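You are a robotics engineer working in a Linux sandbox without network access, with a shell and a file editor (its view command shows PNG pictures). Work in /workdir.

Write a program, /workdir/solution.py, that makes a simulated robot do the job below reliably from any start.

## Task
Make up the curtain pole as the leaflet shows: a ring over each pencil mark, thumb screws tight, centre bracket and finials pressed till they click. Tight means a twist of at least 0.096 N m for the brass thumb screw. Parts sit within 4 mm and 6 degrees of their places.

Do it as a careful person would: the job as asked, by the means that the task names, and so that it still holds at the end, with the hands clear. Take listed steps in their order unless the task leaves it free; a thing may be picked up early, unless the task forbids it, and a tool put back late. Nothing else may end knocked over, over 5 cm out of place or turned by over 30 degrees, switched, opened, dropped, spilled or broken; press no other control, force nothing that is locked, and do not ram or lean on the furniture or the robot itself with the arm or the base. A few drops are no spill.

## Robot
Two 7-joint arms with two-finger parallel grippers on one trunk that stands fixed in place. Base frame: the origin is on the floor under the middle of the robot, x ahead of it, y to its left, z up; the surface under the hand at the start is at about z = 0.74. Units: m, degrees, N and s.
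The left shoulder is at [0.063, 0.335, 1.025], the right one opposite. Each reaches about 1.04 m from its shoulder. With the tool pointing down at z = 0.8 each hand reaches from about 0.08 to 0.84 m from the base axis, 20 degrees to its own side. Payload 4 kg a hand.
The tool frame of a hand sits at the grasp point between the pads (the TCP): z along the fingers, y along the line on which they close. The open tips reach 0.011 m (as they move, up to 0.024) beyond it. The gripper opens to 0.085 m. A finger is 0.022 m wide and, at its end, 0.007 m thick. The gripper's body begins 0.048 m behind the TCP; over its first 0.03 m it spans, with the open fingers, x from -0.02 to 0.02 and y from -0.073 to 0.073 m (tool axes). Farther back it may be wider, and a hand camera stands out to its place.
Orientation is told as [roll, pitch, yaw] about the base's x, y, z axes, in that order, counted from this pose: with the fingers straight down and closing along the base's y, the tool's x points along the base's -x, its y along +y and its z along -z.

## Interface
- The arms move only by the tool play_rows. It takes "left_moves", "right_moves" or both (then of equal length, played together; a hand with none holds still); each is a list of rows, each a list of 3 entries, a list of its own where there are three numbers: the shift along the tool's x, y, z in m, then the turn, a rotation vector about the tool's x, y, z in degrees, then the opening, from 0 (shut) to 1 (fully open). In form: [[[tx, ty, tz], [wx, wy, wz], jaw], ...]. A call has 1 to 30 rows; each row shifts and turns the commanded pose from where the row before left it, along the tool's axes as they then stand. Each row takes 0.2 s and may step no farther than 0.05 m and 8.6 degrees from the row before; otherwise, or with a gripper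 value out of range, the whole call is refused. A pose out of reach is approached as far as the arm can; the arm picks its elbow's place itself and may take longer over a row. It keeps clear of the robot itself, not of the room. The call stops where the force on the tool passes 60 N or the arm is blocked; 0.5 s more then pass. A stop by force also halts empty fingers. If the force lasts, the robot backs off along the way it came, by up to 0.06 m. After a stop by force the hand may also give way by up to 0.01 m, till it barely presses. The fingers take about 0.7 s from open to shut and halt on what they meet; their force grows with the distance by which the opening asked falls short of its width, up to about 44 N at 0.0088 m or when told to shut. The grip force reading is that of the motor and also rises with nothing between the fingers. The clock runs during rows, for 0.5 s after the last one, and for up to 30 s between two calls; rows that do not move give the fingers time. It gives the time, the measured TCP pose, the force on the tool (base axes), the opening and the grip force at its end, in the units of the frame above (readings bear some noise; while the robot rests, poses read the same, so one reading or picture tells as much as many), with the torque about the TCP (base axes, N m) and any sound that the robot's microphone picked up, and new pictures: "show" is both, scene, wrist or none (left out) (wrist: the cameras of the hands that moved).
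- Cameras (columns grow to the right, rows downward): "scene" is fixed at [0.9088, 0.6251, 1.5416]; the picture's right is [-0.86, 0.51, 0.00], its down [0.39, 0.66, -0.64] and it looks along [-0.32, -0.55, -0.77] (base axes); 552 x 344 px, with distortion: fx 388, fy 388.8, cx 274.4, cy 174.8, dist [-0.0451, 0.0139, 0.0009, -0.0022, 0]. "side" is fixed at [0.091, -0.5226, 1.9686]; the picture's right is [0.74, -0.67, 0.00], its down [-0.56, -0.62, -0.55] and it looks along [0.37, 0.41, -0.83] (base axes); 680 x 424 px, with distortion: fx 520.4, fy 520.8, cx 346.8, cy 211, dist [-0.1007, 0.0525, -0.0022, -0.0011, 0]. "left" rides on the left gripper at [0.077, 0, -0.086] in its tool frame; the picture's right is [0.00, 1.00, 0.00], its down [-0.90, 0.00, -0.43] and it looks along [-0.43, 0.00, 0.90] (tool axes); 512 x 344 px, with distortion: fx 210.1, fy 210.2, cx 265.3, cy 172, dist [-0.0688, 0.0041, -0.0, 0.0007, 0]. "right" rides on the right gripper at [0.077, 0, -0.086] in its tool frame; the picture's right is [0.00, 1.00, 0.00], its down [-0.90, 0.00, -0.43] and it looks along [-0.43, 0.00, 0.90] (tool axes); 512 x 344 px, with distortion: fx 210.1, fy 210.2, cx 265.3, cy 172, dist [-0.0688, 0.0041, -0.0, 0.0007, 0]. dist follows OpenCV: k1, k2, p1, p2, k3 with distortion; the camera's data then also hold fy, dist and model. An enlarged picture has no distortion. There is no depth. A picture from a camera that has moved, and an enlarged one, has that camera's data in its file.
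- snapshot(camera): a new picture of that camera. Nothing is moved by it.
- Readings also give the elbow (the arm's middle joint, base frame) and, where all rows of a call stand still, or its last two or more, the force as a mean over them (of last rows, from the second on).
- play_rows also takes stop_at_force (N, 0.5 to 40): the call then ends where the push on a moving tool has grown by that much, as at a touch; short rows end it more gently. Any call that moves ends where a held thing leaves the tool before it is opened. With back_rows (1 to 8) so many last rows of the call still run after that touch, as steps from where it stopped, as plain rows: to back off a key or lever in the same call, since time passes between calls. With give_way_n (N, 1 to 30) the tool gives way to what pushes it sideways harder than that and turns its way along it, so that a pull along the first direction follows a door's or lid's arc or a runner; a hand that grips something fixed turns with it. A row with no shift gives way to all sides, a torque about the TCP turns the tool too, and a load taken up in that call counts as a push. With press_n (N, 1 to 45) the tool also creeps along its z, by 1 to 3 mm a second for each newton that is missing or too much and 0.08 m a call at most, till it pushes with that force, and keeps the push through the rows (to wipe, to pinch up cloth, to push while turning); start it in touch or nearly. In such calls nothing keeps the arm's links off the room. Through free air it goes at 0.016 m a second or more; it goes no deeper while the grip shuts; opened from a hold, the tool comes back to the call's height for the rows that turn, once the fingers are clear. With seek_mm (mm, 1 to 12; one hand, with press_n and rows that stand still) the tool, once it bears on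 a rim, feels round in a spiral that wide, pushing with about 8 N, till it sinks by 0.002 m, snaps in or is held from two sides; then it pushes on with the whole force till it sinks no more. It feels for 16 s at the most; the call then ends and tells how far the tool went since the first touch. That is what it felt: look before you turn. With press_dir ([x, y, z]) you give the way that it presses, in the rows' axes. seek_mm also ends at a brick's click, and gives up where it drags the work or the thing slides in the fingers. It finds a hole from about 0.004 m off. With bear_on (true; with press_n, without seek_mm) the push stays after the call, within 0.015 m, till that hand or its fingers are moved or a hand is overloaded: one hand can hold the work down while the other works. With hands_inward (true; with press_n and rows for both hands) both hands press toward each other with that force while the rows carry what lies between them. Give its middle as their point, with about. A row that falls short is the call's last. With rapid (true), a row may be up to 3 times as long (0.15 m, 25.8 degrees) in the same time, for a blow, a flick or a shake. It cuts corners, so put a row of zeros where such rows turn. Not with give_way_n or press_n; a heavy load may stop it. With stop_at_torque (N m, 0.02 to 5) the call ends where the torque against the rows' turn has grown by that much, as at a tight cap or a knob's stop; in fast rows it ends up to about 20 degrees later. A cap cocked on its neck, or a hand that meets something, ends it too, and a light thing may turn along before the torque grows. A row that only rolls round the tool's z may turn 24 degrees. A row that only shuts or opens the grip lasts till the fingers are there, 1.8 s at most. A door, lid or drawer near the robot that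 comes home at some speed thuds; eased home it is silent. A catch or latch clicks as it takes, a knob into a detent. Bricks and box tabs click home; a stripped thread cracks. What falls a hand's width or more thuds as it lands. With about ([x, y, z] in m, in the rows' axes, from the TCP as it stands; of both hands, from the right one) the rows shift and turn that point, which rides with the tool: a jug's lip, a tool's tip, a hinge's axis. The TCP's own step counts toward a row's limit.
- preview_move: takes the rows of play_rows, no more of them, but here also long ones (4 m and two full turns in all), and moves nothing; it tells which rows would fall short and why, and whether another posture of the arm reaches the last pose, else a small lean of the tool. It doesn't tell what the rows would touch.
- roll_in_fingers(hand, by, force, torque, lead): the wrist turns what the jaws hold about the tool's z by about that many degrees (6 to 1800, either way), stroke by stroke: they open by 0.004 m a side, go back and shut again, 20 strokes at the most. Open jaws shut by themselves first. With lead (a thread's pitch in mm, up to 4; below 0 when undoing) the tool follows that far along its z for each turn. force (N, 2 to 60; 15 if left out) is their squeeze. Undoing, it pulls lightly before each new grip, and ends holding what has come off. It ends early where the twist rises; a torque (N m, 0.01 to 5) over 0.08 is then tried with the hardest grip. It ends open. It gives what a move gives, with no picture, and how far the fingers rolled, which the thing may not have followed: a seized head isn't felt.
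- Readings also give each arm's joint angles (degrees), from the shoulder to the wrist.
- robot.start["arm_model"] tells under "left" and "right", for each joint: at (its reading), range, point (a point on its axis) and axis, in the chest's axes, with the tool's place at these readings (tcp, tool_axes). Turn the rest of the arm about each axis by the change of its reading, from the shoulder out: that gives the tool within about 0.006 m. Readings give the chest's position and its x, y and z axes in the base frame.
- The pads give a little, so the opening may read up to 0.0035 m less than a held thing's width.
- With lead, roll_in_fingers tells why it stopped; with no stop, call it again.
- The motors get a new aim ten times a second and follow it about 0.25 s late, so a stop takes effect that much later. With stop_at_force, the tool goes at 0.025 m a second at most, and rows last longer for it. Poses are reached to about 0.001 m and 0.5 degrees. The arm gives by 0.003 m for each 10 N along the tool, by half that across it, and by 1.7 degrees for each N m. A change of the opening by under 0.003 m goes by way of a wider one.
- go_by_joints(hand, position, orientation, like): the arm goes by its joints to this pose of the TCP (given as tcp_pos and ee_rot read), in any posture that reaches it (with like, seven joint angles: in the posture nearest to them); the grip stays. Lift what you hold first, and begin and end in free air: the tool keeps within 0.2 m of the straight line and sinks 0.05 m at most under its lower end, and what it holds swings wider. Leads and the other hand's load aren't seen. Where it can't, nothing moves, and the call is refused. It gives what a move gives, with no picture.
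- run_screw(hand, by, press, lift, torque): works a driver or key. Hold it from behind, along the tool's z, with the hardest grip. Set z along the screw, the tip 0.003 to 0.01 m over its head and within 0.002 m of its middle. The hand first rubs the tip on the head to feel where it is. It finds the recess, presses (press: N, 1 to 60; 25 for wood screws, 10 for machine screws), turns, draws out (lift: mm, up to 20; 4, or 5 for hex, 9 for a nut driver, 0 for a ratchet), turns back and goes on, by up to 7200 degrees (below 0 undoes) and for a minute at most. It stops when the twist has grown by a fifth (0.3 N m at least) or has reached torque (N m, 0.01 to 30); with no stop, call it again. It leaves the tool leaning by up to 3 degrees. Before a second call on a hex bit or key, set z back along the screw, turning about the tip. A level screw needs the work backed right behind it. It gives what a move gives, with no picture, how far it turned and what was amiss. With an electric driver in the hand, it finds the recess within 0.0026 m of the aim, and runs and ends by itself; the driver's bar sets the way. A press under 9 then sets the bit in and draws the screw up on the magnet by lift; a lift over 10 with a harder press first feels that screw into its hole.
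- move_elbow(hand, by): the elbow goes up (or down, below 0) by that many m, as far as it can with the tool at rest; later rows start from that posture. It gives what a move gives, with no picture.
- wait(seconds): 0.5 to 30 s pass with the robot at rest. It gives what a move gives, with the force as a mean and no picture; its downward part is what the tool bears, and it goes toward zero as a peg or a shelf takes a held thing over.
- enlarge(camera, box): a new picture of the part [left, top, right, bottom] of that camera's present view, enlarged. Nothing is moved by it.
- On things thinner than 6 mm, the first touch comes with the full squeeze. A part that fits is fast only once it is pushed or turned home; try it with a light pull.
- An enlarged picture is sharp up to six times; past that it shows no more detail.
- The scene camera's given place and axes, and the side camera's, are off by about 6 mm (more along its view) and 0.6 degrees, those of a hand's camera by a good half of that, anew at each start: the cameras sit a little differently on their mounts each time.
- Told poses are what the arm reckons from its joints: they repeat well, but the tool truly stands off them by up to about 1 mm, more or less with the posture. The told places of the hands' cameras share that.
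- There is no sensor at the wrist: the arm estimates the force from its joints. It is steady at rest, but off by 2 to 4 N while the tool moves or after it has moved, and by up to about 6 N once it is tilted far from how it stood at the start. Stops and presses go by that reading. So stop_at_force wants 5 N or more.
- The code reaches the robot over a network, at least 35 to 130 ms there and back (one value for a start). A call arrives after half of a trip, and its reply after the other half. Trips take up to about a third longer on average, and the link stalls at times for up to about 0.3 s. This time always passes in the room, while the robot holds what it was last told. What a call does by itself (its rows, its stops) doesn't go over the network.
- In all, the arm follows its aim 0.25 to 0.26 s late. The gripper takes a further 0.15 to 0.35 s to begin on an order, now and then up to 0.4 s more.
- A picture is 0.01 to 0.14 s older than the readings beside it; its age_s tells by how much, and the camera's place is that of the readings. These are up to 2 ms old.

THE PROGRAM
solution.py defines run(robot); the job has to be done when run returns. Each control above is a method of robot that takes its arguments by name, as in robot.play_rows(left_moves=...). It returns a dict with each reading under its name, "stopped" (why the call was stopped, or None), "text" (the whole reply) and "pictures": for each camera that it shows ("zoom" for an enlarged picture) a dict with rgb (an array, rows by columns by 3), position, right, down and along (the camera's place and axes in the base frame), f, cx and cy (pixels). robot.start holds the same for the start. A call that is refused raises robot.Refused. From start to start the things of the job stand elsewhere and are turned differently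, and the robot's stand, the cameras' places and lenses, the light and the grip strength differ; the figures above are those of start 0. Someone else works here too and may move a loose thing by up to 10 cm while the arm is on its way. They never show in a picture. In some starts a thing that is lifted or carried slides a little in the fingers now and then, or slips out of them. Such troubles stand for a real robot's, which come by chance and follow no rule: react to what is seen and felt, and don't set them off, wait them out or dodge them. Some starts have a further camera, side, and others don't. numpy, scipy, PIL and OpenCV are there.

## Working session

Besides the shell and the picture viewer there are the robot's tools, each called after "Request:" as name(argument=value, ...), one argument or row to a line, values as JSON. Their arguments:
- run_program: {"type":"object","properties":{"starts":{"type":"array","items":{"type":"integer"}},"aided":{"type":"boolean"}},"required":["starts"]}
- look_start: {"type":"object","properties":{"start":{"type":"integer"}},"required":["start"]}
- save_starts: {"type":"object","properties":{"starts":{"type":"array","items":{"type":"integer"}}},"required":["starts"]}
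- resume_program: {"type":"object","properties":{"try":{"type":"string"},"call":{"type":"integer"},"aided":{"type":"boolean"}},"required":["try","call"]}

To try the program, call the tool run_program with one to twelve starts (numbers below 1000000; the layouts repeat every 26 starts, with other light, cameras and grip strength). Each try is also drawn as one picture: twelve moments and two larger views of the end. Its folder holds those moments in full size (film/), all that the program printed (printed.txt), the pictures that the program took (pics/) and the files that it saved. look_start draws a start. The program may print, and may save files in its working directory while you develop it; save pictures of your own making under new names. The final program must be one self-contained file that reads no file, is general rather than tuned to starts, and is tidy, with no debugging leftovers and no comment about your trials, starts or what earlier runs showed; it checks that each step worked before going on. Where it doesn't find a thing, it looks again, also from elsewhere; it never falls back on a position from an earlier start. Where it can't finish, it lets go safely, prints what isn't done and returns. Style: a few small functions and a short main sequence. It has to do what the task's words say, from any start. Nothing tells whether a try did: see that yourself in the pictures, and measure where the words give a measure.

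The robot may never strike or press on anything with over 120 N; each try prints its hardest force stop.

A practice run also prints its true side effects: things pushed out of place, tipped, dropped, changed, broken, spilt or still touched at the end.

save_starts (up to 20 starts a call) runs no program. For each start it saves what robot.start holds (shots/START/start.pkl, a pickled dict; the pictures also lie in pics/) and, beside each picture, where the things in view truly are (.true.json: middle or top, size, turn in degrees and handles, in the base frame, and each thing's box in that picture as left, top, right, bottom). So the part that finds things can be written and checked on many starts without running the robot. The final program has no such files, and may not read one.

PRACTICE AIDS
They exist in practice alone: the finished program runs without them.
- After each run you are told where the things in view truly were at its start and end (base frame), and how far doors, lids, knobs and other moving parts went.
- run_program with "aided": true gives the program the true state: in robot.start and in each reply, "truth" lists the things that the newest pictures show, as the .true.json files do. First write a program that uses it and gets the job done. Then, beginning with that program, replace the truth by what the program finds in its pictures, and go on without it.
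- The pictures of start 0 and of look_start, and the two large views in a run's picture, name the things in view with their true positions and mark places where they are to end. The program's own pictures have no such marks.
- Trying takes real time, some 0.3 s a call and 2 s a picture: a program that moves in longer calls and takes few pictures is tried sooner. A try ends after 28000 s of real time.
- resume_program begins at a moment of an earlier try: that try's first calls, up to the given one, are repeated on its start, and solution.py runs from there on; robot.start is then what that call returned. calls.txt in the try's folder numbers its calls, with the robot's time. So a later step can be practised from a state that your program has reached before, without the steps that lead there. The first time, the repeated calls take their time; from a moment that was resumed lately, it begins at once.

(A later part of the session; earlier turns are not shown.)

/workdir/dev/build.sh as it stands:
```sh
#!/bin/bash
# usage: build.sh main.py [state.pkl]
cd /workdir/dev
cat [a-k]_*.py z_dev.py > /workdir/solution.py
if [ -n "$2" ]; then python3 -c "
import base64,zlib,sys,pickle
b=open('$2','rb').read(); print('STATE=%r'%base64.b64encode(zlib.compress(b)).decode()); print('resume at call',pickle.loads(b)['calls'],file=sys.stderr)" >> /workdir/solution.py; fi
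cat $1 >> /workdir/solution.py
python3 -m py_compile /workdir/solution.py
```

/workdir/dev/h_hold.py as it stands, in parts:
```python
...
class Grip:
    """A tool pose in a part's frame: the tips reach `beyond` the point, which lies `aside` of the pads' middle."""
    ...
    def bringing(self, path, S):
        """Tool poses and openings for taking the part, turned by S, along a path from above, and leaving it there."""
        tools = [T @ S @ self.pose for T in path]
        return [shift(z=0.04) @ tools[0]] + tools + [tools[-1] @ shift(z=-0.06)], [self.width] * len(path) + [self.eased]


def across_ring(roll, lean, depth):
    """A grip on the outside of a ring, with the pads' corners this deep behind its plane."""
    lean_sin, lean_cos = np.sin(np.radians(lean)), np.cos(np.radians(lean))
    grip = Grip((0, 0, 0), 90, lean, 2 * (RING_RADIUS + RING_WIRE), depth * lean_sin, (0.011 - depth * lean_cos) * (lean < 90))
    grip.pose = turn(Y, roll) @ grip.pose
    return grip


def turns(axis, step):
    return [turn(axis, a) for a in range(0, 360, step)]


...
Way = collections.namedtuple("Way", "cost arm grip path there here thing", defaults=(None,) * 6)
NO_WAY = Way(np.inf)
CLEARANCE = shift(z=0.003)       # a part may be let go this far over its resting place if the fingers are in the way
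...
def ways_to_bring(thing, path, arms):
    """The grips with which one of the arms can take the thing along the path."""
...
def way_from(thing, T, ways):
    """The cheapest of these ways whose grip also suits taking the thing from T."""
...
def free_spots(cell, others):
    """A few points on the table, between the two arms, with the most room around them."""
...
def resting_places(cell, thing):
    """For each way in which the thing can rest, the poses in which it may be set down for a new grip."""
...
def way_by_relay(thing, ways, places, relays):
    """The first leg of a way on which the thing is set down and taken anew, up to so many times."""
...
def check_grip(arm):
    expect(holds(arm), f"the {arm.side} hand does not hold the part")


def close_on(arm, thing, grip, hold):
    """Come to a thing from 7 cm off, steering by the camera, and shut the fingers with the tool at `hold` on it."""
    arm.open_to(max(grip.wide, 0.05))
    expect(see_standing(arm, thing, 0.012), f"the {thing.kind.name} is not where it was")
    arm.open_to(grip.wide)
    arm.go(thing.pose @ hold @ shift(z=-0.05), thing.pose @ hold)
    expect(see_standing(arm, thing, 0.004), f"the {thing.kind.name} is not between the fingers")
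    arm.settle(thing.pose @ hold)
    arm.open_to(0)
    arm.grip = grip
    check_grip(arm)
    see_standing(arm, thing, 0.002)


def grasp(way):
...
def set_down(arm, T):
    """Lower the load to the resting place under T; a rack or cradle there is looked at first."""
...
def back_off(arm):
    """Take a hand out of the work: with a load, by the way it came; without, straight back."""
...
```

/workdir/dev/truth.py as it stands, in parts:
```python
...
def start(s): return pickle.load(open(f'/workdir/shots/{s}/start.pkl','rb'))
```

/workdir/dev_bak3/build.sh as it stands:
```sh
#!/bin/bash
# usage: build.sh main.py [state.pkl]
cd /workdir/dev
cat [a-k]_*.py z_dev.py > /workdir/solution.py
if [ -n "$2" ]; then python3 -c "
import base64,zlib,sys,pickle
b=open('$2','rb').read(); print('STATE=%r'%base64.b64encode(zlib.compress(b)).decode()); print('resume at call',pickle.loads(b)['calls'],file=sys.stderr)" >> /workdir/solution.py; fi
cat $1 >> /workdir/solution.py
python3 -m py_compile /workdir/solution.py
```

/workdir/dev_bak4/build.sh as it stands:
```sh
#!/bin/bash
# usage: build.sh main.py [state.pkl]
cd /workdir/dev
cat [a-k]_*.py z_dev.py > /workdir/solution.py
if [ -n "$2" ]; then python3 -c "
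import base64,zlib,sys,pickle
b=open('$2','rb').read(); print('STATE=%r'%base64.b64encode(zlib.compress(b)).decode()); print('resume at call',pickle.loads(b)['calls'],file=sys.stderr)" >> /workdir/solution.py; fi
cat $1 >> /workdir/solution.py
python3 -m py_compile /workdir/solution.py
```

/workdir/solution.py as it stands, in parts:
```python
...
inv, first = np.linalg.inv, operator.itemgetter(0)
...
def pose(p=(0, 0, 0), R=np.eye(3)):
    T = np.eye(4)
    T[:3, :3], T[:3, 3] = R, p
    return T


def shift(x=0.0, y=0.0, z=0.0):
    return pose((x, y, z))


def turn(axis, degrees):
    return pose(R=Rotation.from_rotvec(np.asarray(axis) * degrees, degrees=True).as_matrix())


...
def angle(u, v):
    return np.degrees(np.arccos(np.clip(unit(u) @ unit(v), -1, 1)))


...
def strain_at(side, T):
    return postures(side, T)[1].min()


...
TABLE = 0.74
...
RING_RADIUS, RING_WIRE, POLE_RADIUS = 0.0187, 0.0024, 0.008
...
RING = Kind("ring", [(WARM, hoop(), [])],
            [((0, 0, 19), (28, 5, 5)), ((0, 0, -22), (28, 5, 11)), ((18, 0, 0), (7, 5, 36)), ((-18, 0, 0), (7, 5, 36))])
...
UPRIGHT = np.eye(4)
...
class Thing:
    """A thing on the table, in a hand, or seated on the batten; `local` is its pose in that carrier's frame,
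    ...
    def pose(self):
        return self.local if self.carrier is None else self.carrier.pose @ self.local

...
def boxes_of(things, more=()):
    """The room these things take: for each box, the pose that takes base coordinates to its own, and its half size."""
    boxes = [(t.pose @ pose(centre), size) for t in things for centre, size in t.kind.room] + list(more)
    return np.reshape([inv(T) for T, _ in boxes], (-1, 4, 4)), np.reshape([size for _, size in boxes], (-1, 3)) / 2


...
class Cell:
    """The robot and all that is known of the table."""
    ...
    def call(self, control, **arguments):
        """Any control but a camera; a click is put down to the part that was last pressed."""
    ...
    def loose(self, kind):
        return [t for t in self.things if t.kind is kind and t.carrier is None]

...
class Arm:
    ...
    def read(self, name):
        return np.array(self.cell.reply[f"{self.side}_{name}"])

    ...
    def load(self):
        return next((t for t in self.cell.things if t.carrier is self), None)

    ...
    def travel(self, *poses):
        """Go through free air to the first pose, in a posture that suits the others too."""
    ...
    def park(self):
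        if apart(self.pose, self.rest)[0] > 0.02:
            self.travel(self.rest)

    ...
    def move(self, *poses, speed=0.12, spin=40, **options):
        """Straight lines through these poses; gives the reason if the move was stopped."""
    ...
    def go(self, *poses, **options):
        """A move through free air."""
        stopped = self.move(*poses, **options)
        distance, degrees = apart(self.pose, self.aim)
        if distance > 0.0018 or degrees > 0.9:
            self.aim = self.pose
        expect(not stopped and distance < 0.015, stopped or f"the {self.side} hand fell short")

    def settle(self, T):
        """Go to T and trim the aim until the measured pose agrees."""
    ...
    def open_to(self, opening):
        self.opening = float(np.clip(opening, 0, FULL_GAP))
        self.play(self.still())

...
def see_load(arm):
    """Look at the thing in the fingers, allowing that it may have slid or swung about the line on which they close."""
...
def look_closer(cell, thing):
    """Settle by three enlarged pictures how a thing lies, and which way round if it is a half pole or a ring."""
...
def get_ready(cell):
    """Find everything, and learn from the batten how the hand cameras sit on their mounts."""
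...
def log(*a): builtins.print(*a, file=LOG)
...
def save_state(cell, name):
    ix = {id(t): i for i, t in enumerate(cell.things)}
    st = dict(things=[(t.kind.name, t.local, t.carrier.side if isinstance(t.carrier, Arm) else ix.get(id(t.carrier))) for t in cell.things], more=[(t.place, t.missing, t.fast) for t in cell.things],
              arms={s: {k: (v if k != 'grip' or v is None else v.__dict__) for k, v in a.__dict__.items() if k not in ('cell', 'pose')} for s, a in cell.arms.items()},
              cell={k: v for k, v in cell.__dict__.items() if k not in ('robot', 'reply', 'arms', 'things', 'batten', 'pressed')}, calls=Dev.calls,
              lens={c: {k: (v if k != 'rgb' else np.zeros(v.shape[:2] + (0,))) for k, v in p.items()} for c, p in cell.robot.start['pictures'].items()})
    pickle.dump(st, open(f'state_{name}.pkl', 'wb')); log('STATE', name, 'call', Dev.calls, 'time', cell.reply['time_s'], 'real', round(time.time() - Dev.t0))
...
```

```bash
cd /workdir/dev; cat m_drop.py; cat e_parts.py
```

```text
def alltruth(cell):
    tt=[]
    for cam in ('scene','side'):
        if cam in cell.robot.start['pictures']:
            for t in cell.call('snapshot',camera=cam).get('truth') or []:
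                if not any(o['name']==t['name'] and o['centre']==t['centre'] for o in tt): tt.append(t)
    return tt
@guarded
def run(robot):
    cell=Cell(robot); get_ready(cell); save_state(cell,'1')
    rng=np.random.default_rng(int(abs(cell.batten.pose[1,3])*1e6))
    before=alltruth(cell)
    for n,kind in enumerate([RING,FINIAL,POLE,RING,END,SCREW,RING,CENTRE,FINIAL,POLE,RING]):
        try:
            ways=[Way(0.4*rank,arm,grip,None,UPRIGHT) for arm in cell.arms.values() for rank,grip in enumerate(kind.grips)]
            things=cell.loose(kind); way=way_from(t:=things[rng.integers(len(things))],t.pose,ways)
            arm=way.arm; grasp(way)
            arm.go(shift(z=0.06)@arm.aim,speed=0.08)
            if not holds(arm): log('REAL SLIP')
            arm.go(pose(np.r_[rng.normal(size=2)*0.006*(n%2),rng.uniform(0.002,0.02)])@arm.aim)
            arm.open_to(arm.grip.width+0.004); cell.things.remove(t); cell.call('wait',seconds=3); arm.park()
            now=alltruth(cell)
            log('DROP',kind.name,'from',np.round(t.middle*0+apply(way.thing.pose,kind.middle),3),[(x['name'].split()[-1],x['centre'],x['yaw'],x['tilt']) for x in now if not any(o['name']==x['name'] and np.allclose(o['centre'],x['centre'],atol=0.002) for o in before)],
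                'GONE',[(x['name'].split()[-1],x['centre']) for x in before if not any(o['name']==x['name'] and np.allclose(o['centre'],x['centre'],atol=0.002) for o in now)])
            before=now
        except Exception as e:
            log('ERR',kind.name,repr(e))
            for a in cell.arms.values():
                if a.load: cell.things.remove(a.load)
                back_off(a)
    overview_pictures(cell); save_state(cell,'end')
    pickle.dump(alltruth(cell),open('truth_end.pkl','wb'))
# ---------------------------------------------------------------- the parts
# Frames: brackets, rings and poles have y along the pole; screws and finials stand on their origin, z up;
# the batten has its origin on the table under its middle and x away from the robot. Sizes are in mm.

TABLE = 0.74
PLATE_TOP, POLE_AXIS, BLOCK_TOP = 0.024, 0.090, 0.106
MARKS = (0.064, 0.108, 0.152)
RING_RADIUS, RING_WIRE, POLE_RADIUS = 0.0187, 0.0024, 0.008


class Kind:
    """What a sort of thing looks like (layers of cue, solids, solids that only hide) and the room it takes."""

    def __init__(self, name, layers, room):
        self.name, self.layers, self.spare = name, layers, []
        self.room = np.array(room, float) / 1000
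        self.solids = [solid for _, solids, _ in layers for solid in solids]
        self.body = self.solids + [solid for _, _, hiders in layers for solid in hiders]
        self.dark = [solid for cue, solids, _ in layers for solid in solids if cue is DARK]
        self.balls = np.vstack([self._fill(*b) for b in self.room])
        self.corners = np.vstack([box(*b) for b in room])
        self.middle = (self.corners.min(0) + self.corners.max(0)) / 2

    @staticmethod
    def _fill(centre, size):
        radius = min(size.min() / 2, 0.008)
        spans = [np.linspace(radius - s / 2, s / 2 - radius, int(np.ceil(s / radius / 2))) for s in size]
        return [np.r_[centre + p, radius] for p in itertools.product(*spans)]


def hoop(pieces=20):
    a = np.linspace(0, 2 * np.pi, pieces + 1)
    beads = [ball(1000 * RING_RADIUS * np.array([np.sin(t), 0, np.cos(t)]), 1000 * RING_WIRE, 60) for t in a]
    return [np.vstack(pair) for pair in zip(beads, beads[1:])]


ENDS = (1, -1)
PLATES = [box((0, 0, 23), (48, 52, 2))] + [box((0, 212 * e, 23), (52, 76, 2)) for e in ENDS]
SHOES = [box((0, 193 * e, 28), (45, 42, 8)) for e in ENDS]
LINES = [box((0, 1000 * y * e, 22), (68, 2, 0.2)) for y in MARKS for e in ENDS]
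BATTEN = Kind("batten", [(DARK, PLATES + LINES, SHOES), (WARM, [box((0, 0, 11), (75, 500, 22), 1.5)], PLATES + SHOES)],
              [((0, 0, 12), (75, 500, 24)), ((0, 0, 30), (10, 20, 12)),
               ((0, 193, 28), (45, 42, 8)), ((0, -193, 28), (45, 42, 8))])
CENTRE = Kind("centre bracket",
              [(DARK, [box((0, 0, 67.7), (25, 72, 28.6), 3.2), box((0, 0, 35), (14, 14, 60), 0.7),
                       box((0, 0, 9), (25.4, 36, 18), 1)], []),
               (DARK, [lathe((0, 20 * e, 82), Z, (0, 3.1)) for e in ENDS], [])],
              [((0, 0, 67.7), (25, 72, 28.6)), ((0, 0, 35), (14, 14, 40)), ((0, 0, 9), (26, 36, 18))])
END = Kind("end bracket",
           [(DARK, [lathe((0, 0, 66), Y, (-6.9, 13.1), (-6.3, 13.7), (6.3, 13.7), (6.9, 13.1)),
                    box((0, 0, 30), (13.7, 13.7, 56), 0.5),
                    np.vstack([box((0, 0, 2), (30, 24, 4)), box((0, 0, 2), (24, 30, 4))])], [])],
           [((0, 0, 66), (27, 14, 27)), ((0, 0, 30), (14, 14, 52)), ((0, 0, 2), (30, 30, 4))])
POLE = Kind("half pole",
            [(DARK, [lathe((0, 0, 0), Y, (0, 6.8), (1.2, 7.9), (200.5, 7.9), (201.5, 7))],
              [lathe((0, 0, 0), Y, (190, 4.7), (216, 4.7))])],
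            [((0, 101, 0), (15, 202, 7)), ((0, 101, 0), (7, 202, 15)), ((0, 209, 0), (8, 14, 8))])
SCREW = Kind("thumb screw",
             [(WARM, [lathe((0, 0, 0), Z, (10, 9.9), (21.5, 9.9), (22, 9.4)), lathe((0, 0, 0), Z, (0, 2.9), (11, 2.9))], [])],
             [((0, 0, 16), (19, 19, 12)), ((0, 0, 5), (6, 6, 10))])
FINIAL = Kind("finial",
              [(WARM, [ball((0, 0, 33.5), 16.1), lathe((0, 0, 0), Z, (0, 11), (1, 12), (11.5, 12), (15.5, 8))], [])],
              [((0, 0, 33.5), (30, 30, 32)), ((0, 0, 9), (23, 23, 18))])
RING = Kind("ring", [(WARM, hoop(), [])],
            [((0, 0, 19), (28, 5, 5)), ((0, 0, -22), (28, 5, 11)), ((18, 0, 0), (7, 5, 36)), ((-18, 0, 0), (7, 5, 36))])
EYELET = Kind("eyelet", [(WARM, [lathe((0, 0, -24.5), Y, (-0.9, 3.5), (0.9, 3.5))], [])], [((0, 0, -24.5), (7, 2, 7))])
RACK = Kind("ring rack", [(WARM, [box((0, 0, 3), (60.5, 211, 6)), box((0, 0, 19), (32, 210, 26))], [])],
            [((0, 0, 3), (60, 210, 6)), ((0, 0, 19), (32, 210, 26))])
CRADLE = Kind("pole cradle", [(WARM, [box((0, 0, 3), (88, 132, 6))] + [box((0, 58 * e, 12), (88, 16, 24)) for e in ENDS], [])],
              [((0, 0, 3), (88, 132, 6))] + [((0, 58 * e, 12), (88, 16, 24)) for e in ENDS])
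BLOCK = Kind("screw block", [(WARM, [box((0, 0, 9), (40, 100, 18))], [])], [((0, 0, 9), (40, 100, 18))])
WORK = Kind("curtain pole", [(DARK, [], [])], [((0, 0, 72), (28, 72, 100)), ((0, 0, 78), (44, 420, 52))])


def resting(kind, *orientations):
    """Poses of a kind's middle, over a point of the table, when it rests in these orientations."""
    points = np.vstack(kind.solids) - kind.middle
    return [shift(z=-apply(R, points)[:, 2].min()) @ R for R in orientations]


UPRIGHT = np.eye(4)
IN_CRADLE, IN_RACK, RACK_PITCH = 0.024, 0.041, 0.034
for _kind in (BATTEN, RACK, CRADLE, BLOCK):
    _kind.rests = resting(_kind, UPRIGHT)
CENTRE.rests = resting(CENTRE, UPRIGHT, turn(Y, 90), turn(X, 180))
END.rests = resting(END, UPRIGHT, turn(Y, 91), turn(X, 96.1))
SCREW.rests = resting(SCREW, UPRIGHT, turn(Y, 90), turn(X, 180))
FINIAL.rests = resting(FINIAL, UPRIGHT, turn(Y, 83))
POLE.rests = resting(POLE, UPRIGHT)
RING.rests = resting(RING, turn(X, 90))


def yaws(kind, rest, step):
    """The different ways in which a kind, resting so, can be turned on the table."""
    upright = abs(rest[2, 2]) > 0.99
    if upright and kind in (SCREW, FINIAL):
        return [0]
    return np.arange(0, 180 if upright and kind is not POLE else 360, step)


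def slots_of(holder):
    """Where rings stand in the rack, or half poles lie in the cradle."""
    if holder.kind is RACK:
        return [holder.pose @ shift(0, RACK_PITCH * (k - 2.5), IN_RACK) for k in range(6)]
    return [holder.pose @ shift(0.026 * side, -0.101, IN_CRADLE) for side in ENDS]


class Thing:
    """A thing on the table, in a hand, or seated on the batten; `local` is its pose in that carrier's frame,
    `place` the pose on the batten for which it is meant."""

    def __init__(self, kind, T, rivals=()):
        self.kind, self.carrier, self.local, self.place = kind, None, T, None
        self.rivals, self.doubtful, self.missing, self.fast = list(rivals), False, False, False

    @property
    def middle(self):
        return apply(self.pose, self.kind.middle)

    @property
    def pose(self):
        return self.local if self.carrier is None else self.carrier.pose @ self.local

    @pose.setter
    def pose(self, T):
        self.local = T if self.carrier is None else inv(self.carrier.pose) @ T

    def ride(self, carrier):
        T = self.pose
        self.carrier = carrier
        self.pose = T


def boxes_of(things, more=()):
    """The room these things take: for each box, the pose that takes base coordinates to its own, and its half size."""
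    boxes = [(t.pose @ pose(centre), size) for t in things for centre, size in t.kind.room] + list(more)
    return np.reshape([inv(T) for T, _ in boxes], (-1, 4, 4)), np.reshape([size for _, size in boxes], (-1, 3)) / 2
```

```bash
cd /workdir/dev; cat g_find.py g_survey.py
```

```text
# ---------------------------------------------------------------- finding things

ON_TABLE = (8, 8, 0.3, 0.1, 0.1, 8)
ANY_WAY = (6, 6, 6, 12, 12, 12)
IN_HAND = (1.5, 0.5, 1.5, 0.7, 1.5, 0.7)
SLID = (6, 0.5, 6, 1.5, 12, 1.5)
NEARBY = [shift(x=0.005 * e) for e in ENDS] + [shift(y=0.008 * k * e) for k in (1, 2, 3) for e in ENDS]


def accept(thing, T, agreement, count, least=0.5):
    """Where the pictures agree with a thing's model, its pose is brought up to date."""
    agrees = agreement > least and count > 20
    if agrees:
        thing.pose = T
    return agrees


def refit(pictures, thing, spread, reach, frame=None):
    return accept(thing, *fit(pictures, thing, spread, reach, frame))


def see_standing(arm, thing, reach):
    spread = (5, 5, 1, 2, 2, 5) if thing.kind is RING else ON_TABLE
    picture = arm.look(apply(thing.pose, thing.kind.corners), 0.003 + reach)
    return refit([picture], thing, spread, reach, pose(thing.middle))


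def see_seam(picture, ring):
    """Turn a ring's model about its axis by the dark seam that crosses its wire opposite the eyelet.
    Gives whether the seam was seen; far from where it is expected, it has to show plainly."""
    eye = apply(inv(picture.view @ ring.pose), (0, 0, 0))
    a = np.arctan2(eye[0], eye[2]) + np.radians(np.arange(-62, 62.1, 0.5))
    out = np.c_[np.sin(a), 0 * a, np.cos(a)]
    side = unit(out * (out @ eye - RING_RADIUS)[:, None] + Y * eye[1])
    across = np.cross(side, np.cross(Y, out))
    skin = np.stack([RING_RADIUS * out + RING_WIRE * unit(side + k * across) for k in np.linspace(-0.5, 0.5, 5)])
    uv = picture.pixels(apply(picture.view @ ring.pose, skin))
    level = np.log(picture.colours(uv)[..., :2].sum(2) + 10)
    dips = (ndimage.grey_closing(np.pad(level, ((0, 0), (9, 9)), "edge"), (1, 11))[:, 9:-9] - level)
    dip = np.median(dips * ~picture.under(picture.blind, uv), axis=0) * np.where(out[:, 2] > 0.9, 1, 0.4)
    log('    seam', round(np.degrees(a[dip.argmax()]), 1), round(float(dip.max()), 2))
    if dip.max() > 0.12:
        ring.pose = ring.pose @ turn(Y, np.degrees(a[dip.argmax()]))
    return dip.max() > 0.12


def see_load(arm):
    """Look at the thing in the fingers, allowing that it may have slid or swung about the line on which they close."""
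    thing, frame = arm.load, arm.pose @ shift(z=0.012)
    near = box((0, 30, 0), (16, 60, 16)) if thing.kind is POLE else thing.kind.corners
    picture = arm.look(apply(thing.pose, near), 0.009)
    firm, slid = fit([picture], thing, IN_HAND, 0.004, frame), fit([picture], thing, SLID, 0.012, frame)
    seen = accept(thing, *(slid if slid[1] > firm[1] + 0.08 else firm))
    if seen and thing.kind is RING:
        see_seam(picture, thing)
    return seen


def fits_from(pictures, thing, spread, frame, offsets):
    """Fits that begin at the believed pose and at these offsets from it (in the frame); the best comes first."""
    believed, fits = thing.pose, []
    for offset in [UPRIGHT] + offsets:
        if not fits or fits[0][1] < 0.96:
            thing.pose = frame @ offset @ inv(frame) @ believed
            fits.append(fit(pictures, thing, spread, 0.004, frame @ offset))
    thing.pose = believed
    return sorted(fits, key=lambda f: -f[1] * min(f[2] / (0.7 * fits[0][2] + 1), 1) - 0.04 * (f is fits[0]))


def check_batten(arm, y):
    """Look at the batten around this place along it. Its long edges agree anywhere, so the best fit must stand out."""
    batten = arm.cell.batten
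    picture = arm.look(apply(batten.pose, box((0, 1000 * np.clip(y, -0.17, 0.17), 22), (75, 160, 0))), 0.007)
    fits = fits_from([picture], batten, (3, 3, 0.3, 0.03, 0.03, 0.6), batten.pose @ shift(y=y), NEARBY)
    least = np.clip(fits[len(fits) // 2][1] + 0.2, 0.45, 0.7)
    expect(accept(batten, *fits[0], least), "the batten is not where it was")


def batten_pictures(arm):
    """Close pictures of the batten from several sides."""
    cell, pictures = arm.cell, []
    middle = cell.batten.pose @ shift(0, 0.06 * arm.out, PLATE_TOP)
    for heading, lean, distance in ((0, 30, 0.22), (-50, 50, 0.24), (0, 65, 0.26), (45, 50, 0.24)):
        try:
            arm.travel(viewpoint(middle[:3, 3], yaw_of(middle) + heading * arm.out, lean, distance))
        except Trouble:
            continue
        pictures.append(arm.look(apply(middle, box((0, 0, 0), (60, 230, 0)))))
    return pictures


# ---------------------------------------------------------------- taking stock of the table

OVERHEAD, IN_FRONT = (0.6, 25), (0.485, 33)      # x and lean of a hand that looks down on the table
VIEWS = [(y, *stand) for ys, stand in (((-0.02, 0.12, 0.26, 0.4), OVERHEAD), ((0.24, 0.04), IN_FRONT),
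                                       ((-0.1, -0.24, -0.38, -0.52), OVERHEAD), ((-0.5, -0.2), IN_FRONT)) for y in ys]
CELL, CORNER, CELLS = 0.003, np.array([0.2, -1.1, 0.0015]), (28, 680, 370)      # a grid over the table; z, y, x
ANYTHING, BLACK, BRASS, WIRE, BARE = range(5)
LEAST_LIKENESS = 0.27
STOCK = {BATTEN: (1, ANYTHING), RACK: (1, ANYTHING), CRADLE: (1, ANYTHING), BLOCK: (1, ANYTHING), POLE: (2, BLACK),
         CENTRE: (1, BLACK), END: (2, BLACK), FINIAL: (2, BRASS), RING: (6, WIRE), SCREW: (2, BRASS)}


def ramp(values, low, high):
    return np.clip((values - low) / (high - low), 0, 1)


def places_of(cells):
    """The x and y of cells of the grid's lowest layer, given by their numbers."""
    return CORNER[:2] + CELL * np.stack(np.divmod(cells, CELLS[2])[::-1], axis=-1)


def short_lines(level):
    """Thin dark lines in an image, without those that run straight across it for longer than a ring is wide."""
    lines = ramp(cv2.morphologyEx(level, cv2.MORPH_BLACKHAT, np.ones((7, 7), np.uint8)), 0.15, 0.5)
    bars = [cv2.line(np.zeros((49, 49), np.uint8), (0, 24 - k), (48, 24 + k), 1) for k in range(-16, 17)]
    long = np.max([cv2.morphologyEx(cv2.dilate(lines, None), cv2.MORPH_OPEN, bar) for bar in bars], axis=0)
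    return np.maximum(lines - long, 0)


def materials(picture):
    """How far each pixel shows anything, black metal, brass, thin wire or the bare table, judged by the table's colour."""
    level = np.log(cv2.GaussianBlur(picture.rgb, (0, 0), 0.7) + 4)
    table = np.median(level[level[..., 2] >= np.quantile(level[..., 2], 0.75)], axis=0)
    red, green, blue = np.moveaxis(level - table, -1, 0).astype(np.float32)
    black = ramp(-green, 0.55, 0.95) * ramp(red - blue, 0.45, 0.25)
    return np.array([np.maximum(black, ramp(red - blue, 0.1, 0.25)), black, ramp(green - (red + blue) / 2, 0.06, 0.16),
                     short_lines(2 * blue - red), ramp(green, -0.5, -0.3) * ramp(np.abs(red - blue), 0.16, 0.08)])


@functools.lru_cache(None)
def points_within(kind):
    """Some points spread through a kind's body, about its middle."""
    points = np.random.default_rng(0).uniform(kind.corners.min(0), kind.corners.max(0), (3000, 3))
    faces = [ConvexHull(solid, qhull_options="QJ").equations for solid in kind.solids]
    return points[np.any([(points @ f[:, :3].T + f[:, 3]).max(1) < -0.0007 for f in faces], axis=0)][:120] - kind.middle


class Overview:
    """Pictures of the table from above. What has been found in them is struck out, so that it is found only once."""

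    def __init__(self, pictures):
        self.pictures, self.top = pictures, None
        self.shows = [materials(p) for p in pictures]
        self.open = [np.float32([1 - p.blind] * 4) for p in pictures]

    def find_table(self):
        """The outline of the table top."""
        bare = np.max([self.level(p, shows[BARE], 0) for p, shows in zip(self.pictures, self.shows)], axis=0)
        bare = cv2.morphologyEx(np.uint8(bare > 0.5), cv2.MORPH_OPEN, np.ones((3, 3), np.uint8))
        rim = max(cv2.findContours(bare, cv2.RETR_EXTERNAL, cv2.CHAIN_APPROX_SIMPLE)[0], key=cv2.contourArea)
        self.top = cv2.fillConvexPoly(np.zeros_like(bare), cv2.convexHull(rim), 1) > 0
        return np.float32(CORNER[:2] + CELL * cv2.convexHull(rim)[:, 0])

    @staticmethod
    def level(picture, image, layer):
        """An image as it would lie on one layer of the grid."""
        M = picture.view @ pose(CORNER + (0, 0, TABLE + CELL * layer))
        lens = [[picture.f, 0, picture.centre[0]], [0, picture.f, picture.centre[1]], [0, 0, 1]]
        return cv2.warpPerspective(image, lens @ (M[:3, [0, 1, 3]] * (CELL, CELL, 1)), CELLS[:0:-1],
                                   flags=cv2.INTER_LINEAR | cv2.WARP_INVERSE_MAP)

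    def strike(self, thing):
        """Wood is left open to the search for metal, which may lie on it."""
        wooden = STOCK[thing.kind][1] == ANYTHING
        for picture, weights in zip(self.pictures, self.open):
            weights[ANYTHING if wooden else slice(None), picture.paint(thing.kind.body, thing.pose, 0.0015) > 0] = 0
            weights[:, picture.paint(thing.kind.dark, thing.pose, 0.0015) > 0] = 0

    def carve(self, material):
        """For each cell of the grid, the share of the pictures that show this material there."""
        images = [np.dstack([shows[material] * w[material], w[material]]) for shows, w in zip(self.shows, self.open)]
        sums = np.array([sum(self.level(p, image, k) for p, image in zip(self.pictures, images)) for k in range(CELLS[0])])
        return (sums[..., 0] + 0.1) / (sums[..., 1] + 0.3) * self.top

    def likeness(self, kind, T, material):
        """How much more of the material lies within a thing's outline than just around it."""
        sums = np.full((2, 2), 1e-3) * (0, 1)
        for picture, shows, weights in zip(self.pictures, self.shows, self.open):
            mask = picture.paint(kind.solids, T)
            for k, region in enumerate((mask > 0, cv2.dilate(mask, np.ones((7, 7), np.uint8)) > mask)):
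                sums[k] += shows[material][region] @ weights[material][region], weights[material][region].sum()
        return sums[0, 0] / (sums[0, 1] + 20) - sums[1, 0] / sums[1, 1]

    def guesses(self, kind, rest, filled, starts):
        """The poses in which a thing, resting so over one of these cells, lies best within the filled cells."""
        within, found = points_within(kind), []
        for yaw in yaws(kind, rest, np.clip(0.5 / np.ptp(within, axis=0).max(), 2, 15)):
            x, y, z = np.round((apply(turn(Z, yaw) @ rest, within) - CORNER * Z) / CELL).astype(int).T
            steps = (np.clip(z, 0, CELLS[0] - 1) * CELLS[1] + y) * CELLS[2] + x
            likely = starts[np.argsort(filled.take(starts[:, None] + steps[:12], mode="clip").sum(1))[-400:]]
            shares = filled.take(likely[:, None] + steps, mode="clip").mean(1)
            found += [(shares[k], likely[k], yaw) for k in np.argsort(shares)[-16:]]
        return [standing(*places_of(cell), TABLE, yaw) @ rest @ pose(-kind.middle) for _, cell, yaw in sorted(found)[-16:]]

    @staticmethod
    def guesses_askew(kind, filled):
        """The same for a thing that lies any way at all: many poses at random, bettered by ever smaller random steps."""
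        within, chance = points_within(kind) / CELL, np.random.default_rng(0)
        filled = filled - ndimage.uniform_filter(filled, (1, 31, 31))
        cells = np.argwhere(filled > 0.7 * filled.max())[:, ::-1]
        turned = Rotation.from_quat(chance.normal(size=(4000, 4))).as_matrix()
        places = chance.choice(cells, 4000) - np.einsum("nij,nj->ni", turned, chance.choice(within, 4000))
        shares = np.zeros(4000)
        for step in np.geomspace(1.5, 0.2, 60):
            tilts = Rotation.from_rotvec(chance.normal(size=places.shape) * step / np.abs(within).max()).as_matrix()
            new_turned, new_places = tilts @ turned, places + chance.normal(size=places.shape) * step / 2
            points = new_turned @ within.T + new_places[..., None]
            new_shares = ndimage.map_coordinates(filled, points.transpose(1, 0, 2)[::-1], order=1).mean(1)
            better = new_shares > shares
            turned[better], places[better], shares[better] = new_turned[better], new_places[better], new_shares[better]
            kept = np.argsort(-shares)[:max(int(0.9 * len(shares)), 24)]
            turned, places, shares = turned[kept], places[kept], shares[kept]
        return [pose(CORNER + TABLE * Z + CELL * p, R) @ pose(-kind.middle) for p, R in zip(places, turned)]

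    def refined(self, kind, guesses, material, spread=ON_TABLE):
        """The likeness and the pose of the best guess, fitted to the nearest pictures."""
        best = max(((self.likeness(kind, T, material), T) for T in guesses), key=first)
        thing = Thing(kind, best[1])
        near = sorted(self.pictures, key=lambda p: abs(p.tool[1, 3] - thing.middle[1]))[:7 if kind is BATTEN else 4]
        fitted = fit(near, thing, spread, 0.012 if kind in (BATTEN, POLE) else 0.004, pose(thing.middle))[0]
        return max(best, (self.likeness(kind, fitted, material) + 0.04, fitted), key=first)

    def find(self, kind):
        """The thing of this kind that shows best, if any; its rivals are the resting poses that show about as well."""
        material = STOCK[kind][1]
        filled = self.carve(material)
        starts = np.flatnonzero(ndimage.maximum_filter(filled[:20].max(0), 15 if kind is RING else 3) > 0.5)
        if not len(starts):
            return None
        best, T = max((self.refined(kind, self.guesses(kind, rest, filled, starts), material) for rest in kind.rests), key=first)
        thing = Thing(kind, T)
        if material != ANYTHING:
            likeness, T = self.refined(kind, self.guesses_askew(kind, filled), material, ANY_WAY)
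            log('      askew', round(float(best), 2), round(float(likeness), 2))
            if likeness > best + 0.04:
                best, thing.pose, thing.doubtful = likeness, T, True
            nearest = starts[np.argsort(np.linalg.norm(places_of(starts) - thing.middle[:2], axis=1))[:100]]
            rivals = [self.refined(kind, self.guesses(kind, rest, filled, nearest), material) for rest in kind.rests]
            thing.rivals = [T for likeness, T in rivals if likeness > best - 0.12]
            thing.doubtful |= len(thing.rivals) > 1
        log('   ', kind.name, round(float(best), 2), np.round(thing.middle, 3), thing.doubtful, len(thing.rivals))
        return thing if best > LEAST_LIKENESS else None

    def held_by(self, holder):
        """The rings that stand in the rack, or the half poles that lie in the cradle."""
        kind, material = (RING, BRASS) if holder.kind is RACK else (POLE, BLACK)
        found = [self.refined(kind, [T], material) for T in slots_of(holder)]
        log('    slots', [round(float(s), 2) for s, _ in found])
        return [Thing(kind, T, rivals=[T]) for likeness, T in found if likeness > LEAST_LIKENESS]


def above(cell, y, x, lean):
    """Bring the nearer hand's camera over the table; gives the arm."""
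    arm = cell.arms["left" if y > -0.06 else "right"]
    arm.other.park()
    arm.travel(shift(x, np.clip(y, min(VIEWS)[0], max(VIEWS)[0]), 1.03) @ leaning(0, lean))
    return arm


def overview_pictures(cell):
    pictures = []
    for view in VIEWS:
        arm = above(cell, *view)
        pictures.append(arm.picture((92, 4, 440, 238)))
        if arm.load:
            pictures[-1].paint(arm.load.kind.body, arm.load.pose, 0.01, pictures[-1].blind)
    return pictures


def spigot_shows(pictures, T):
    """How much detail the pictures show where a half pole at T would have its spigot."""
    detail = [np.abs(cv2.Laplacian(np.log(cv2.GaussianBlur(p.rgb[..., 1], (0, 0), 1.5) + 10), -1))
              [p.paint([box((0, 210, 0), (10, 10, 4))], T) > p.blind] for p in pictures]
    return np.concatenate(detail + [[0]]).mean()


def roll_of(cell, pictures, ring):
    """A lying ring's pose with its eyelet where brass shows beside the hoop; a standing ring has it down."""
    rolled = [ring.pose @ turn(Y, degrees) for degrees in range(0, 360, 5)]
    if abs(ring.pose[2, 1]) < 0.35:
        return max(rolled, key=lambda T: T[2, 2])
    view = Overview(pictures)
    for thing in cell.things:
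        view.strike(thing)
    log('    eyelet', np.round([view.likeness(EYELET, T, BRASS) for T in rolled[::2]], 1))
    return max(rolled, key=lambda T: view.likeness(EYELET, T, BRASS))


def look_closer(cell, thing):
    """Settle by three enlarged pictures how a thing lies, and which way round if it is a half pole or a ring."""
    points, step = apply(thing.pose, thing.kind.corners), 0.04 if thing.kind is POLE else 0.16
    views = ((step, 0.64, 25), (0, *IN_FRONT), (-step, 0.58, 25))
    pictures = [above(cell, thing.middle[1] + aside, *stand).look(points, 0.02) for aside, *stand in views]
    believed, frame = thing.pose, pose(thing.middle)
    trials = [(T, ON_TABLE, 0) for T in thing.rivals] + [(T, ANY_WAY, 0.1) for T in [believed] + thing.rivals]
    fits = [(fit(pictures, thing, spread, 0.007, frame, slack=0.0015), handicap) for thing.pose, spread, handicap in trials]
    thing.pose = believed
    accept(thing, *max(fits, key=lambda pair: pair[0][1] - pair[1])[0])
    if thing.kind is RING:
        thing.pose = roll_of(cell, pictures, thing)
    if thing.kind is POLE:
        thing.pose = max(thing.pose, thing.pose @ shift(y=0.2015) @ turn(Z, 180), key=lambda T: spigot_shows(pictures, T))
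    log('    CLOSER', thing.kind.name, np.round(thing.middle, 4), np.round(thing.pose[:3, 1], 2), np.round(thing.pose[:3, 2], 2))


def take_stock(cell, pictures):
    """Find the batten and all loose things anew; what is seated on the batten or held in a hand is kept.
    A part that was missed in its place is given up there only if it turns up on the table."""
    view = Overview(pictures)
    cell.table = view.find_table()
    (cell.front, cell.right), cell.left = cell.table.min(0), cell.table[:, 1].max()
    batten = view.find(BATTEN)
    expect(batten, "the batten is not to be seen")
    cell.batten = cell.batten or batten
    cell.batten.pose = batten.pose @ turn(Z, 180 * (batten.pose[0, 0] < 0))
    missed = [t for t in cell.seated() if t.missing]
    cell.things = [cell.batten] + [t for t in cell.things if t.carrier and t not in missed]
    for thing in [cell.batten] + cell.seated():
        view.strike(thing)
    for kind, (count, _) in STOCK.items():
        while sum(t.kind is kind for t in cell.things) < count and (thing := view.find(kind)):
            for found in (view.held_by(thing) if kind in (RACK, CRADLE) else []) + [thing]:
                cell.things.append(found)
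                view.strike(found)
        cell.things += [t for t in missed if t.kind is kind][:max(count - sum(t.kind is kind for t in cell.things), 0)]


def settle_doubts(cell, kinds):
    """Look closer at the loose things of these kinds, and at all that the overview left in doubt."""
    for thing in cell.things:
        if thing.carrier is None and (thing.doubtful or thing.kind in kinds):
            look_closer(cell, thing)


def get_ready(cell):
    """Find everything, and learn from the batten how the hand cameras sit on their mounts."""
    pictures = overview_pictures(cell)
    take_stock(cell, pictures)
    close = []
    for arm in cell.arms.values():
        arm.other.park()
        close += batten_pictures(arm)
    agreement = calibrate(cell, close)
    log('CAL', agreement, len(close))
    expect(agreement > 0.7, "the batten does not look as it should")
    take_stock(cell, pictures)
    settle_doubts(cell, [POLE])
```

```bash
cd /workdir/dev; python3 - <<'E'
s=open('h_hold.py').read()
old=s[s.index('def across_ring'):s.index('def turns(')]
new='''def across_ring(roll, lean, depth):
    """A grip on the outside of a ring, with the pads' corners this deep behind its plane."""
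    inset = depth / (np.sin(np.radians(lean)) + np.cos(np.radians(lean)))
    grip = Grip((0, 0, 0), 90, lean, 2 * (RING_RADIUS + RING_WIRE), inset, (0.011 - inset) * (lean < 90))
    grip.pose = turn(Y, roll) @ grip.pose
    return grip


'''
s=s.replace(old,new)
s=s.replace('''    arm.settle(thing.pose @ hold)
    arm.open_to(0)
''','''    arm.settle(thing.pose @ hold)
    if thing.kind is RING and abs(thing.pose[2, 1]) > 0.97:      # it lies flat: the tips have to graze what it lies on
        arm.move(shift(z=-0.002) @ arm.aim)
    arm.open_to(0)
''')
open('h_hold.py','w').write(s)
E
cat > m_flat.py <<'E'
def alltruth(cell):
    tt=[]
    for cam in ('scene','side'):
        if cam in cell.robot.start['pictures']:
            for t in cell.call('snapshot',camera=cam).get('truth') or []:
                if not any(o['name']==t['name'] and o['centre']==t['centre'] for o in tt): tt.append(t)
    return tt
def inhand(arm,way):
    ok=see_load(arm); L=way.grip.pose@arm.load.local
    c=L[:3,3]*1000; return f'{int(ok)} c{np.round(c,1)} tilt {min(angle(L[:3,1],Y),angle(-L[:3,1],Y)):.1f} g{arm.gap} f{arm.read("grip_force")}'
@guarded
def run(robot):
    cell=Cell(robot); get_ready(cell); save_state(cell,'1'); arms=list(cell.arms.values())
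    rng=np.random.default_rng(int(abs(cell.batten.pose[1,3])*1e6))
    for n in range(5):
        try:
            ways=[Way(0.4*rank,arm,grip,None,UPRIGHT) for arm in arms for rank,grip in enumerate(RING.grips)]
            things=[t for t in cell.loose(RING) if t.pose[2,3]>0.77]; way=way_from(t:=things[rng.integers(len(things))],t.pose,ways)
            arm=way.arm; grasp(way); arm.go(shift(z=0.06)@arm.aim,speed=0.08); check_grip(arm)
            before=[x['centre'] for x in alltruth(cell) if 'ring' in x['name'] and x['centre'][2]<0.76]
            spots=free_spots(cell,boxes_of([o for o in cell.things if o is not t])); x,y=[s for s in spots if s[0]>0.6 and s[1]*arm.out>-0.15][0]
            T=shift(x,y,0.785)@turn(Z,rng.uniform(-30,30))@turn(X,25*rng.choice([-1,1]))
            T=min([T@inv(t.local),T@turn(Z,180)@inv(t.local)],key=lambda A:strain_at(arm.side,A))
            arm.travel(shift(z=0.06)@T); arm.go(T); arm.open_to(0.02); cell.things.remove(t); cell.call('wait',seconds=4); arm.park()
            flat=[x for x in alltruth(cell) if 'ring' in x['name'] and x['centre'][2]<0.76 and x['centre'] not in before]
            log('DROP',np.round((x,y),2),[(x['centre'],x['yaw'],x['tilt']) for x in flat])
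            c=min(flat,key=lambda f:np.hypot(f['centre'][0]-x,f['centre'][1]-y))['centre']
            ring=Thing(RING,shift(c[0],c[1],TABLE+0.0024)@turn(X,90)); ring.rivals=[ring.pose]; cell.things.append(ring); look_closer(cell,ring); look_closer(cell,ring)
            for leg in range(4):
                places=resting_places(cell,ring)
                ways=sorted([w for T in places[0] for w in ways_to_bring(ring,[CLEARANCE@T],arms)],key=lambda w:w.cost)
                way=way_from(ring,ring.pose,ways); final=way is not NO_WAY
                if not final: way=way_by_relay(ring,ways,places[1:],2)
                if way is NO_WAY: log('EXP no way'); break
                arm=way.arm; note=f'EXP {n}.{leg} {arm.side[0]}{(RING.grips+RING.spare).index(way.grip)} z{(ring.pose[2,3]-TABLE)*1000:.1f}'
                try:
                    grasp(way); note+=f' F{arm.read("wrist_force")} g{arm.gap}'
                    arm.go(shift(z=0.06)@arm.aim,speed=0.08); check_grip(arm); note+=' | '+inhand(arm,way)
                    arm.travel(*way.grip.bringing(way.path,way.there)[0]); note+=' | '+inhand(arm,way)
                    set_down(arm,way.path[0])
                    note+=' -> '+str([(x['centre'],x['tilt']) for x in alltruth(cell) if 'ring' in x['name'] and np.linalg.norm(ring.pose[:3,3]-x['centre'])<0.02])
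                finally: log(note)
                if final: break
        except Exception as e:
            log('EXP ERR',repr(e)[:100],[f'{f.name}:{f.lineno}' for f in traceback.extract_tb(e.__traceback__)])
            for a in cell.arms.values():
                if a.load: cell.things.remove(a.load)
                a.open_to(0.05); back_off(a)
E
./build.sh m_flat.py; python3 -c "
import ast;ast.parse(open('/workdir/solution.py').read())"; grep -n "def angle" *.py
```

```text
a_geom.py:66:def angle(u, v):
```

Request:
run_program(
  starts=[301,306,310,319],
  aided=true,
)

```text
start 301: the program ran to its end; ended at 630 s after 320 calls; force stops 0; side effects: none; picture: runs/039_start301/film.png
truly, at the start (base frame, m): oak batten middle [0.821, -0.077, 0.758], turned -101.0 degrees; half pole middle [0.574, -0.072, 0.764], turned -176.0 degrees; end bracket middle [0.701, -0.081, 0.779], turned -39.0 degrees; half pole middle [0.626, -0.074, 0.764], turned -176.0 degrees; end bracket middle [0.78, -0.382, 0.779], turned -89.0 degrees; brass curtain ring middle [0.578, 0.343, 0.778], turned -86.0 degrees; brass curtain ring middle [0.581, 0.309, 0.778], turned -86.0 degrees; brass curtain ring middle [0.583, 0.275, 0.778], turned -86.0 degrees; brass curtain ring middle [0.586, 0.241, 0.778], turned -86.0 degrees; brass curtain ring middle [0.588, 0.207, 0.778], turned -86.0 degrees; brass curtain ring middle [0.591, 0.173, 0.778], turned -86.0 degrees; centre bracket middle [0.673, -0.481, 0.781], turned 90.0 degrees; brass thumb screw middle [0.656, 0.19, 0.751], turned 105.0 degrees; brass ball finial middle [0.57, -0.491, 0.765], turned 149.0 degrees; brass thumb screw middle [0.685, 0.452, 0.751], turned -121.0 degrees; brass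 ball finial middle [0.568, -0.247, 0.765], turned 78.0 degrees
truly, at the end (base frame, m): oak batten middle [0.821, -0.077, 0.758], turned -101.0 degrees; half pole middle [0.574, -0.072, 0.764], turned -176.0 degrees; end bracket middle [0.701, -0.081, 0.779], turned -39.0 degrees; half pole middle [0.626, -0.074, 0.764], turned -176.0 degrees; end bracket middle [0.78, -0.382, 0.779], turned -89.0 degrees; brass curtain ring middle [0.725, 0.042, 0.742], turned -45.0 degrees; brass curtain ring middle [0.579, 0.343, 0.784], turned -86.0 degrees; brass curtain ring middle [0.646, -0.242, 0.742], turned 133.0 degrees; brass curtain ring middle [0.642, -0.341, 0.742], turned -75.0 degrees; brass curtain ring middle [0.667, 0.077, 0.742], turned 129.0 degrees; brass curtain ring middle [0.591, 0.173, 0.778], turned -86.0 degrees; centre bracket middle [0.673, -0.481, 0.781], turned 90.0 degrees; brass thumb screw middle [0.656, 0.19, 0.751], turned 105.0 degrees; brass ball finial middle [0.57, -0.491, 0.765], turned 149.0 degrees; brass thumb screw middle [0.685, 0.452, 0.751], turned -121.0 degrees; brass ball finial middle [0.568, -0.247, 0.765], turned 78.0 degrees

start 306: the program ran to its end; ended at 684 s after 371 calls; force stops 0; side effects: cp ring5 on the floor; picture: runs/039_start306/film.png
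truly, at the start (base frame, m): oak batten middle [0.803, -0.01, 0.758], turned -100.0 degrees; half pole middle [0.58, -0.187, 0.764], turned -146.0 degrees; end bracket middle [0.714, -0.403, 0.779], turned -14.0 degrees; half pole middle [0.627, -0.163, 0.764], turned -146.0 degrees; end bracket middle [0.682, -0.698, 0.779], turned -71.0 degrees; brass curtain ring middle [0.593, 0.183, 0.778], turned -101.0 degrees; brass curtain ring middle [0.587, 0.15, 0.778], turned -101.0 degrees; brass curtain ring middle [0.58, 0.116, 0.778], turned -101.0 degrees; brass curtain ring middle [0.574, 0.083, 0.778], turned -101.0 degrees; brass curtain ring middle [0.568, 0.049, 0.778], turned -101.0 degrees; brass curtain ring middle [0.561, 0.016, 0.778], turned -101.0 degrees; centre bracket middle [0.885, -0.345, 0.781], turned 148.0 degrees; brass thumb screw middle [0.62, 0.345, 0.751], turned -147.0 degrees; brass ball finial middle [0.638, -0.356, 0.765], turned -129.0 degrees; brass thumb screw middle [0.689, 0.129, 0.751], turned -111.0 degrees; brass ball finial middle [0.734, -0.486, 0.765], turned 79.0 degrees
truly, at the end (base frame, m): oak batten middle [0.803, -0.01, 0.758], turned -100.0 degrees; half pole middle [0.58, -0.187, 0.764], turned -146.0 degrees; end bracket middle [0.714, -0.403, 0.779], turned -14.0 degrees; half pole middle [0.627, -0.163, 0.764], turned -146.0 degrees; end bracket middle [0.682, -0.698, 0.779], turned -71.0 degrees; brass curtain ring middle [0.593, 0.183, 0.778], turned -101.0 degrees; brass curtain ring middle [0.694, -0.112, 0.742], turned -100.0 degrees; brass curtain ring middle [0.562, 0.016, 0.778], turned 79.0 degrees; brass curtain ring middle [0.574, 0.082, 0.778], turned 79.0 degrees; brass curtain ring middle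 [0.569, 0.051, 0.778], turned -101.0 degrees; brass curtain ring middle [0.645, 0.44, 0.002], turned -179.0 degrees; centre bracket middle [0.885, -0.345, 0.781], turned 148.0 degrees; brass thumb screw middle [0.62, 0.345, 0.751], turned -147.0 degrees; brass ball finial middle [0.638, -0.356, 0.765], turned -129.0 degrees; brass thumb screw middle [0.689, 0.129, 0.751], turned -111.0 degrees; brass ball finial middle [0.734, -0.486, 0.765], turned 79.0 degrees

start 310: the program ran to its end; ended at 571 s after 288 calls; force stops 0; side effects: none; picture: runs/039_start310/film.png
truly, at the start (base frame, m): oak batten middle [0.86, -0.005, 0.758], turned 99.0 degrees; half pole middle [0.634, -0.042, 0.764], turned 177.0 degrees; end bracket middle [0.703, -0.475, 0.779], turned 135.0 degrees; half pole middle [0.686, -0.051, 0.764], turned 177.0 degrees; end bracket middle [0.753, -0.139, 0.779], turned 87.0 degrees; brass curtain ring middle [0.642, 0.353, 0.778], turned -101.0 degrees; brass curtain ring middle [0.635, 0.319, 0.778], turned -101.0 degrees; brass curtain ring middle [0.629, 0.286, 0.778], turned -101.0 degrees; brass curtain ring middle [0.622, 0.253, 0.778], turned -101.0 degrees; brass curtain ring middle [0.616, 0.219, 0.778], turned -101.0 degrees; brass curtain ring middle [0.61, 0.186, 0.778], turned -101.0 degrees; centre bracket middle [0.798, -0.469, 0.781], turned -171.0 degrees; brass thumb screw middle [0.692, 0.101, 0.751], turned 2.0 degrees; brass ball finial middle [0.657, -0.2, 0.765], turned -94.0 degrees; brass thumb screw middle [0.568, 0.064, 0.751], turned -72.0 degrees; brass ball finial middle [0.745, -0.387, 0.765], turned -139.0 degrees
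truly, at the end (base frame, m): oak batten middle [0.86, -0.005, 0.758], turned 99.0 degrees; half pole middle [0.634, -0.042, 0.764], turned 177.0 degrees; end bracket middle [0.703, -0.475, 0.779], turned 135.0 degrees; half pole middle [0.686, -0.051, 0.764], turned 177.0 degrees; end bracket middle [0.753, -0.139, 0.779], turned 87.0 degrees; brass curtain ring middle [0.718, 0.154, 0.742], turned 113.0 degrees; brass curtain ring middle [0.635, 0.317, 0.778], turned 79.0 degrees; brass curtain ring middle [0.772, -0.042, 0.742], turned 141.0 degrees; brass curtain ring middle [0.639, -0.321, 0.742], turned 20.0 degrees; brass curtain ring middle [0.615, 0.217, 0.778], turned -101.0 degrees; brass curtain ring middle [0.61, 0.185, 0.778], turned -101.0 degrees; centre bracket middle [0.798, -0.469, 0.781], turned -171.0 degrees; brass thumb screw middle [0.692, 0.101, 0.751], turned 2.0 degrees; brass ball finial middle [0.657, -0.2, 0.765], turned -94.0 degrees; brass thumb screw middle [0.568, 0.064, 0.751], turned -72.0 degrees; brass ball finial middle [0.745, -0.387, 0.765], turned -139.0 degrees

start 319: the program ran to its end; ended at 606 s after 304 calls; force stops 0; side effects: none; picture: runs/039_start319/film.png
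truly, at the start (base frame, m): oak batten middle [0.794, 0.01, 0.758], turned -91.0 degrees; half pole middle [0.567, -0.026, 0.764], turned 170.0 degrees; end bracket middle [0.704, 0.135, 0.779], turned -149.0 degrees; half pole middle [0.617, -0.041, 0.764], turned 170.0 degrees; end bracket middle [0.624, -0.317, 0.779], turned 90.0 degrees; brass curtain ring middle [0.588, 0.359, 0.778], turned -87.0 degrees; brass curtain ring middle [0.59, 0.325, 0.778], turned -87.0 degrees; brass curtain ring middle [0.591, 0.291, 0.778], turned -87.0 degrees; brass curtain ring middle [0.593, 0.258, 0.778], turned -87.0 degrees; brass curtain ring middle [0.595, 0.224, 0.778], turned -87.0 degrees; brass curtain ring middle [0.597, 0.19, 0.778], turned -87.0 degrees; centre bracket middle [0.774, -0.289, 0.781], turned 14.0 degrees; brass thumb screw middle [0.738, 0.289, 0.751], turned 3.0 degrees; brass ball finial middle [0.689, -0.162, 0.765], turned 125.0 degrees; brass thumb screw middle [0.678, 0.453, 0.751], turned -105.0 degrees; brass ball finial middle [0.694, -0.255, 0.765], turned -3.0 degrees
truly, at the end (base frame, m): oak batten middle [0.794, 0.01, 0.758], turned -91.0 degrees; half pole middle [0.567, -0.026, 0.764], turned 170.0 degrees; end bracket middle [0.704, 0.135, 0.779], turned -149.0 degrees; half pole middle [0.617, -0.041, 0.764], turned 170.0 degrees; end bracket middle [0.624, -0.317, 0.779], turned 90.0 degrees; brass curtain ring middle [0.628, 0.143, 0.742], turned 131.0 degrees; brass curtain ring middle [0.706, -0.059, 0.742], turned -71.0 degrees; brass curtain ring middle [0.592, 0.291, 0.778], turned -87.0 degrees; brass curtain ring middle [0.707, 0.022, 0.742], turned -76.0 degrees; brass curtain ring middle [0.595, 0.224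, 0.778], turned -87.0 degrees; brass curtain ring middle [0.597, 0.191, 0.778], turned -87.0 degrees; centre bracket middle [0.774, -0.289, 0.781], turned 14.0 degrees; brass thumb screw middle [0.738, 0.289, 0.751], turned 3.0 degrees; brass ball finial middle [0.689, -0.162, 0.765], turned 125.0 degrees; brass thumb screw middle [0.678, 0.453, 0.751], turned -105.0 degrees; brass ball finial middle [0.694, -0.255, 0.765], turned -3.0 degrees
```

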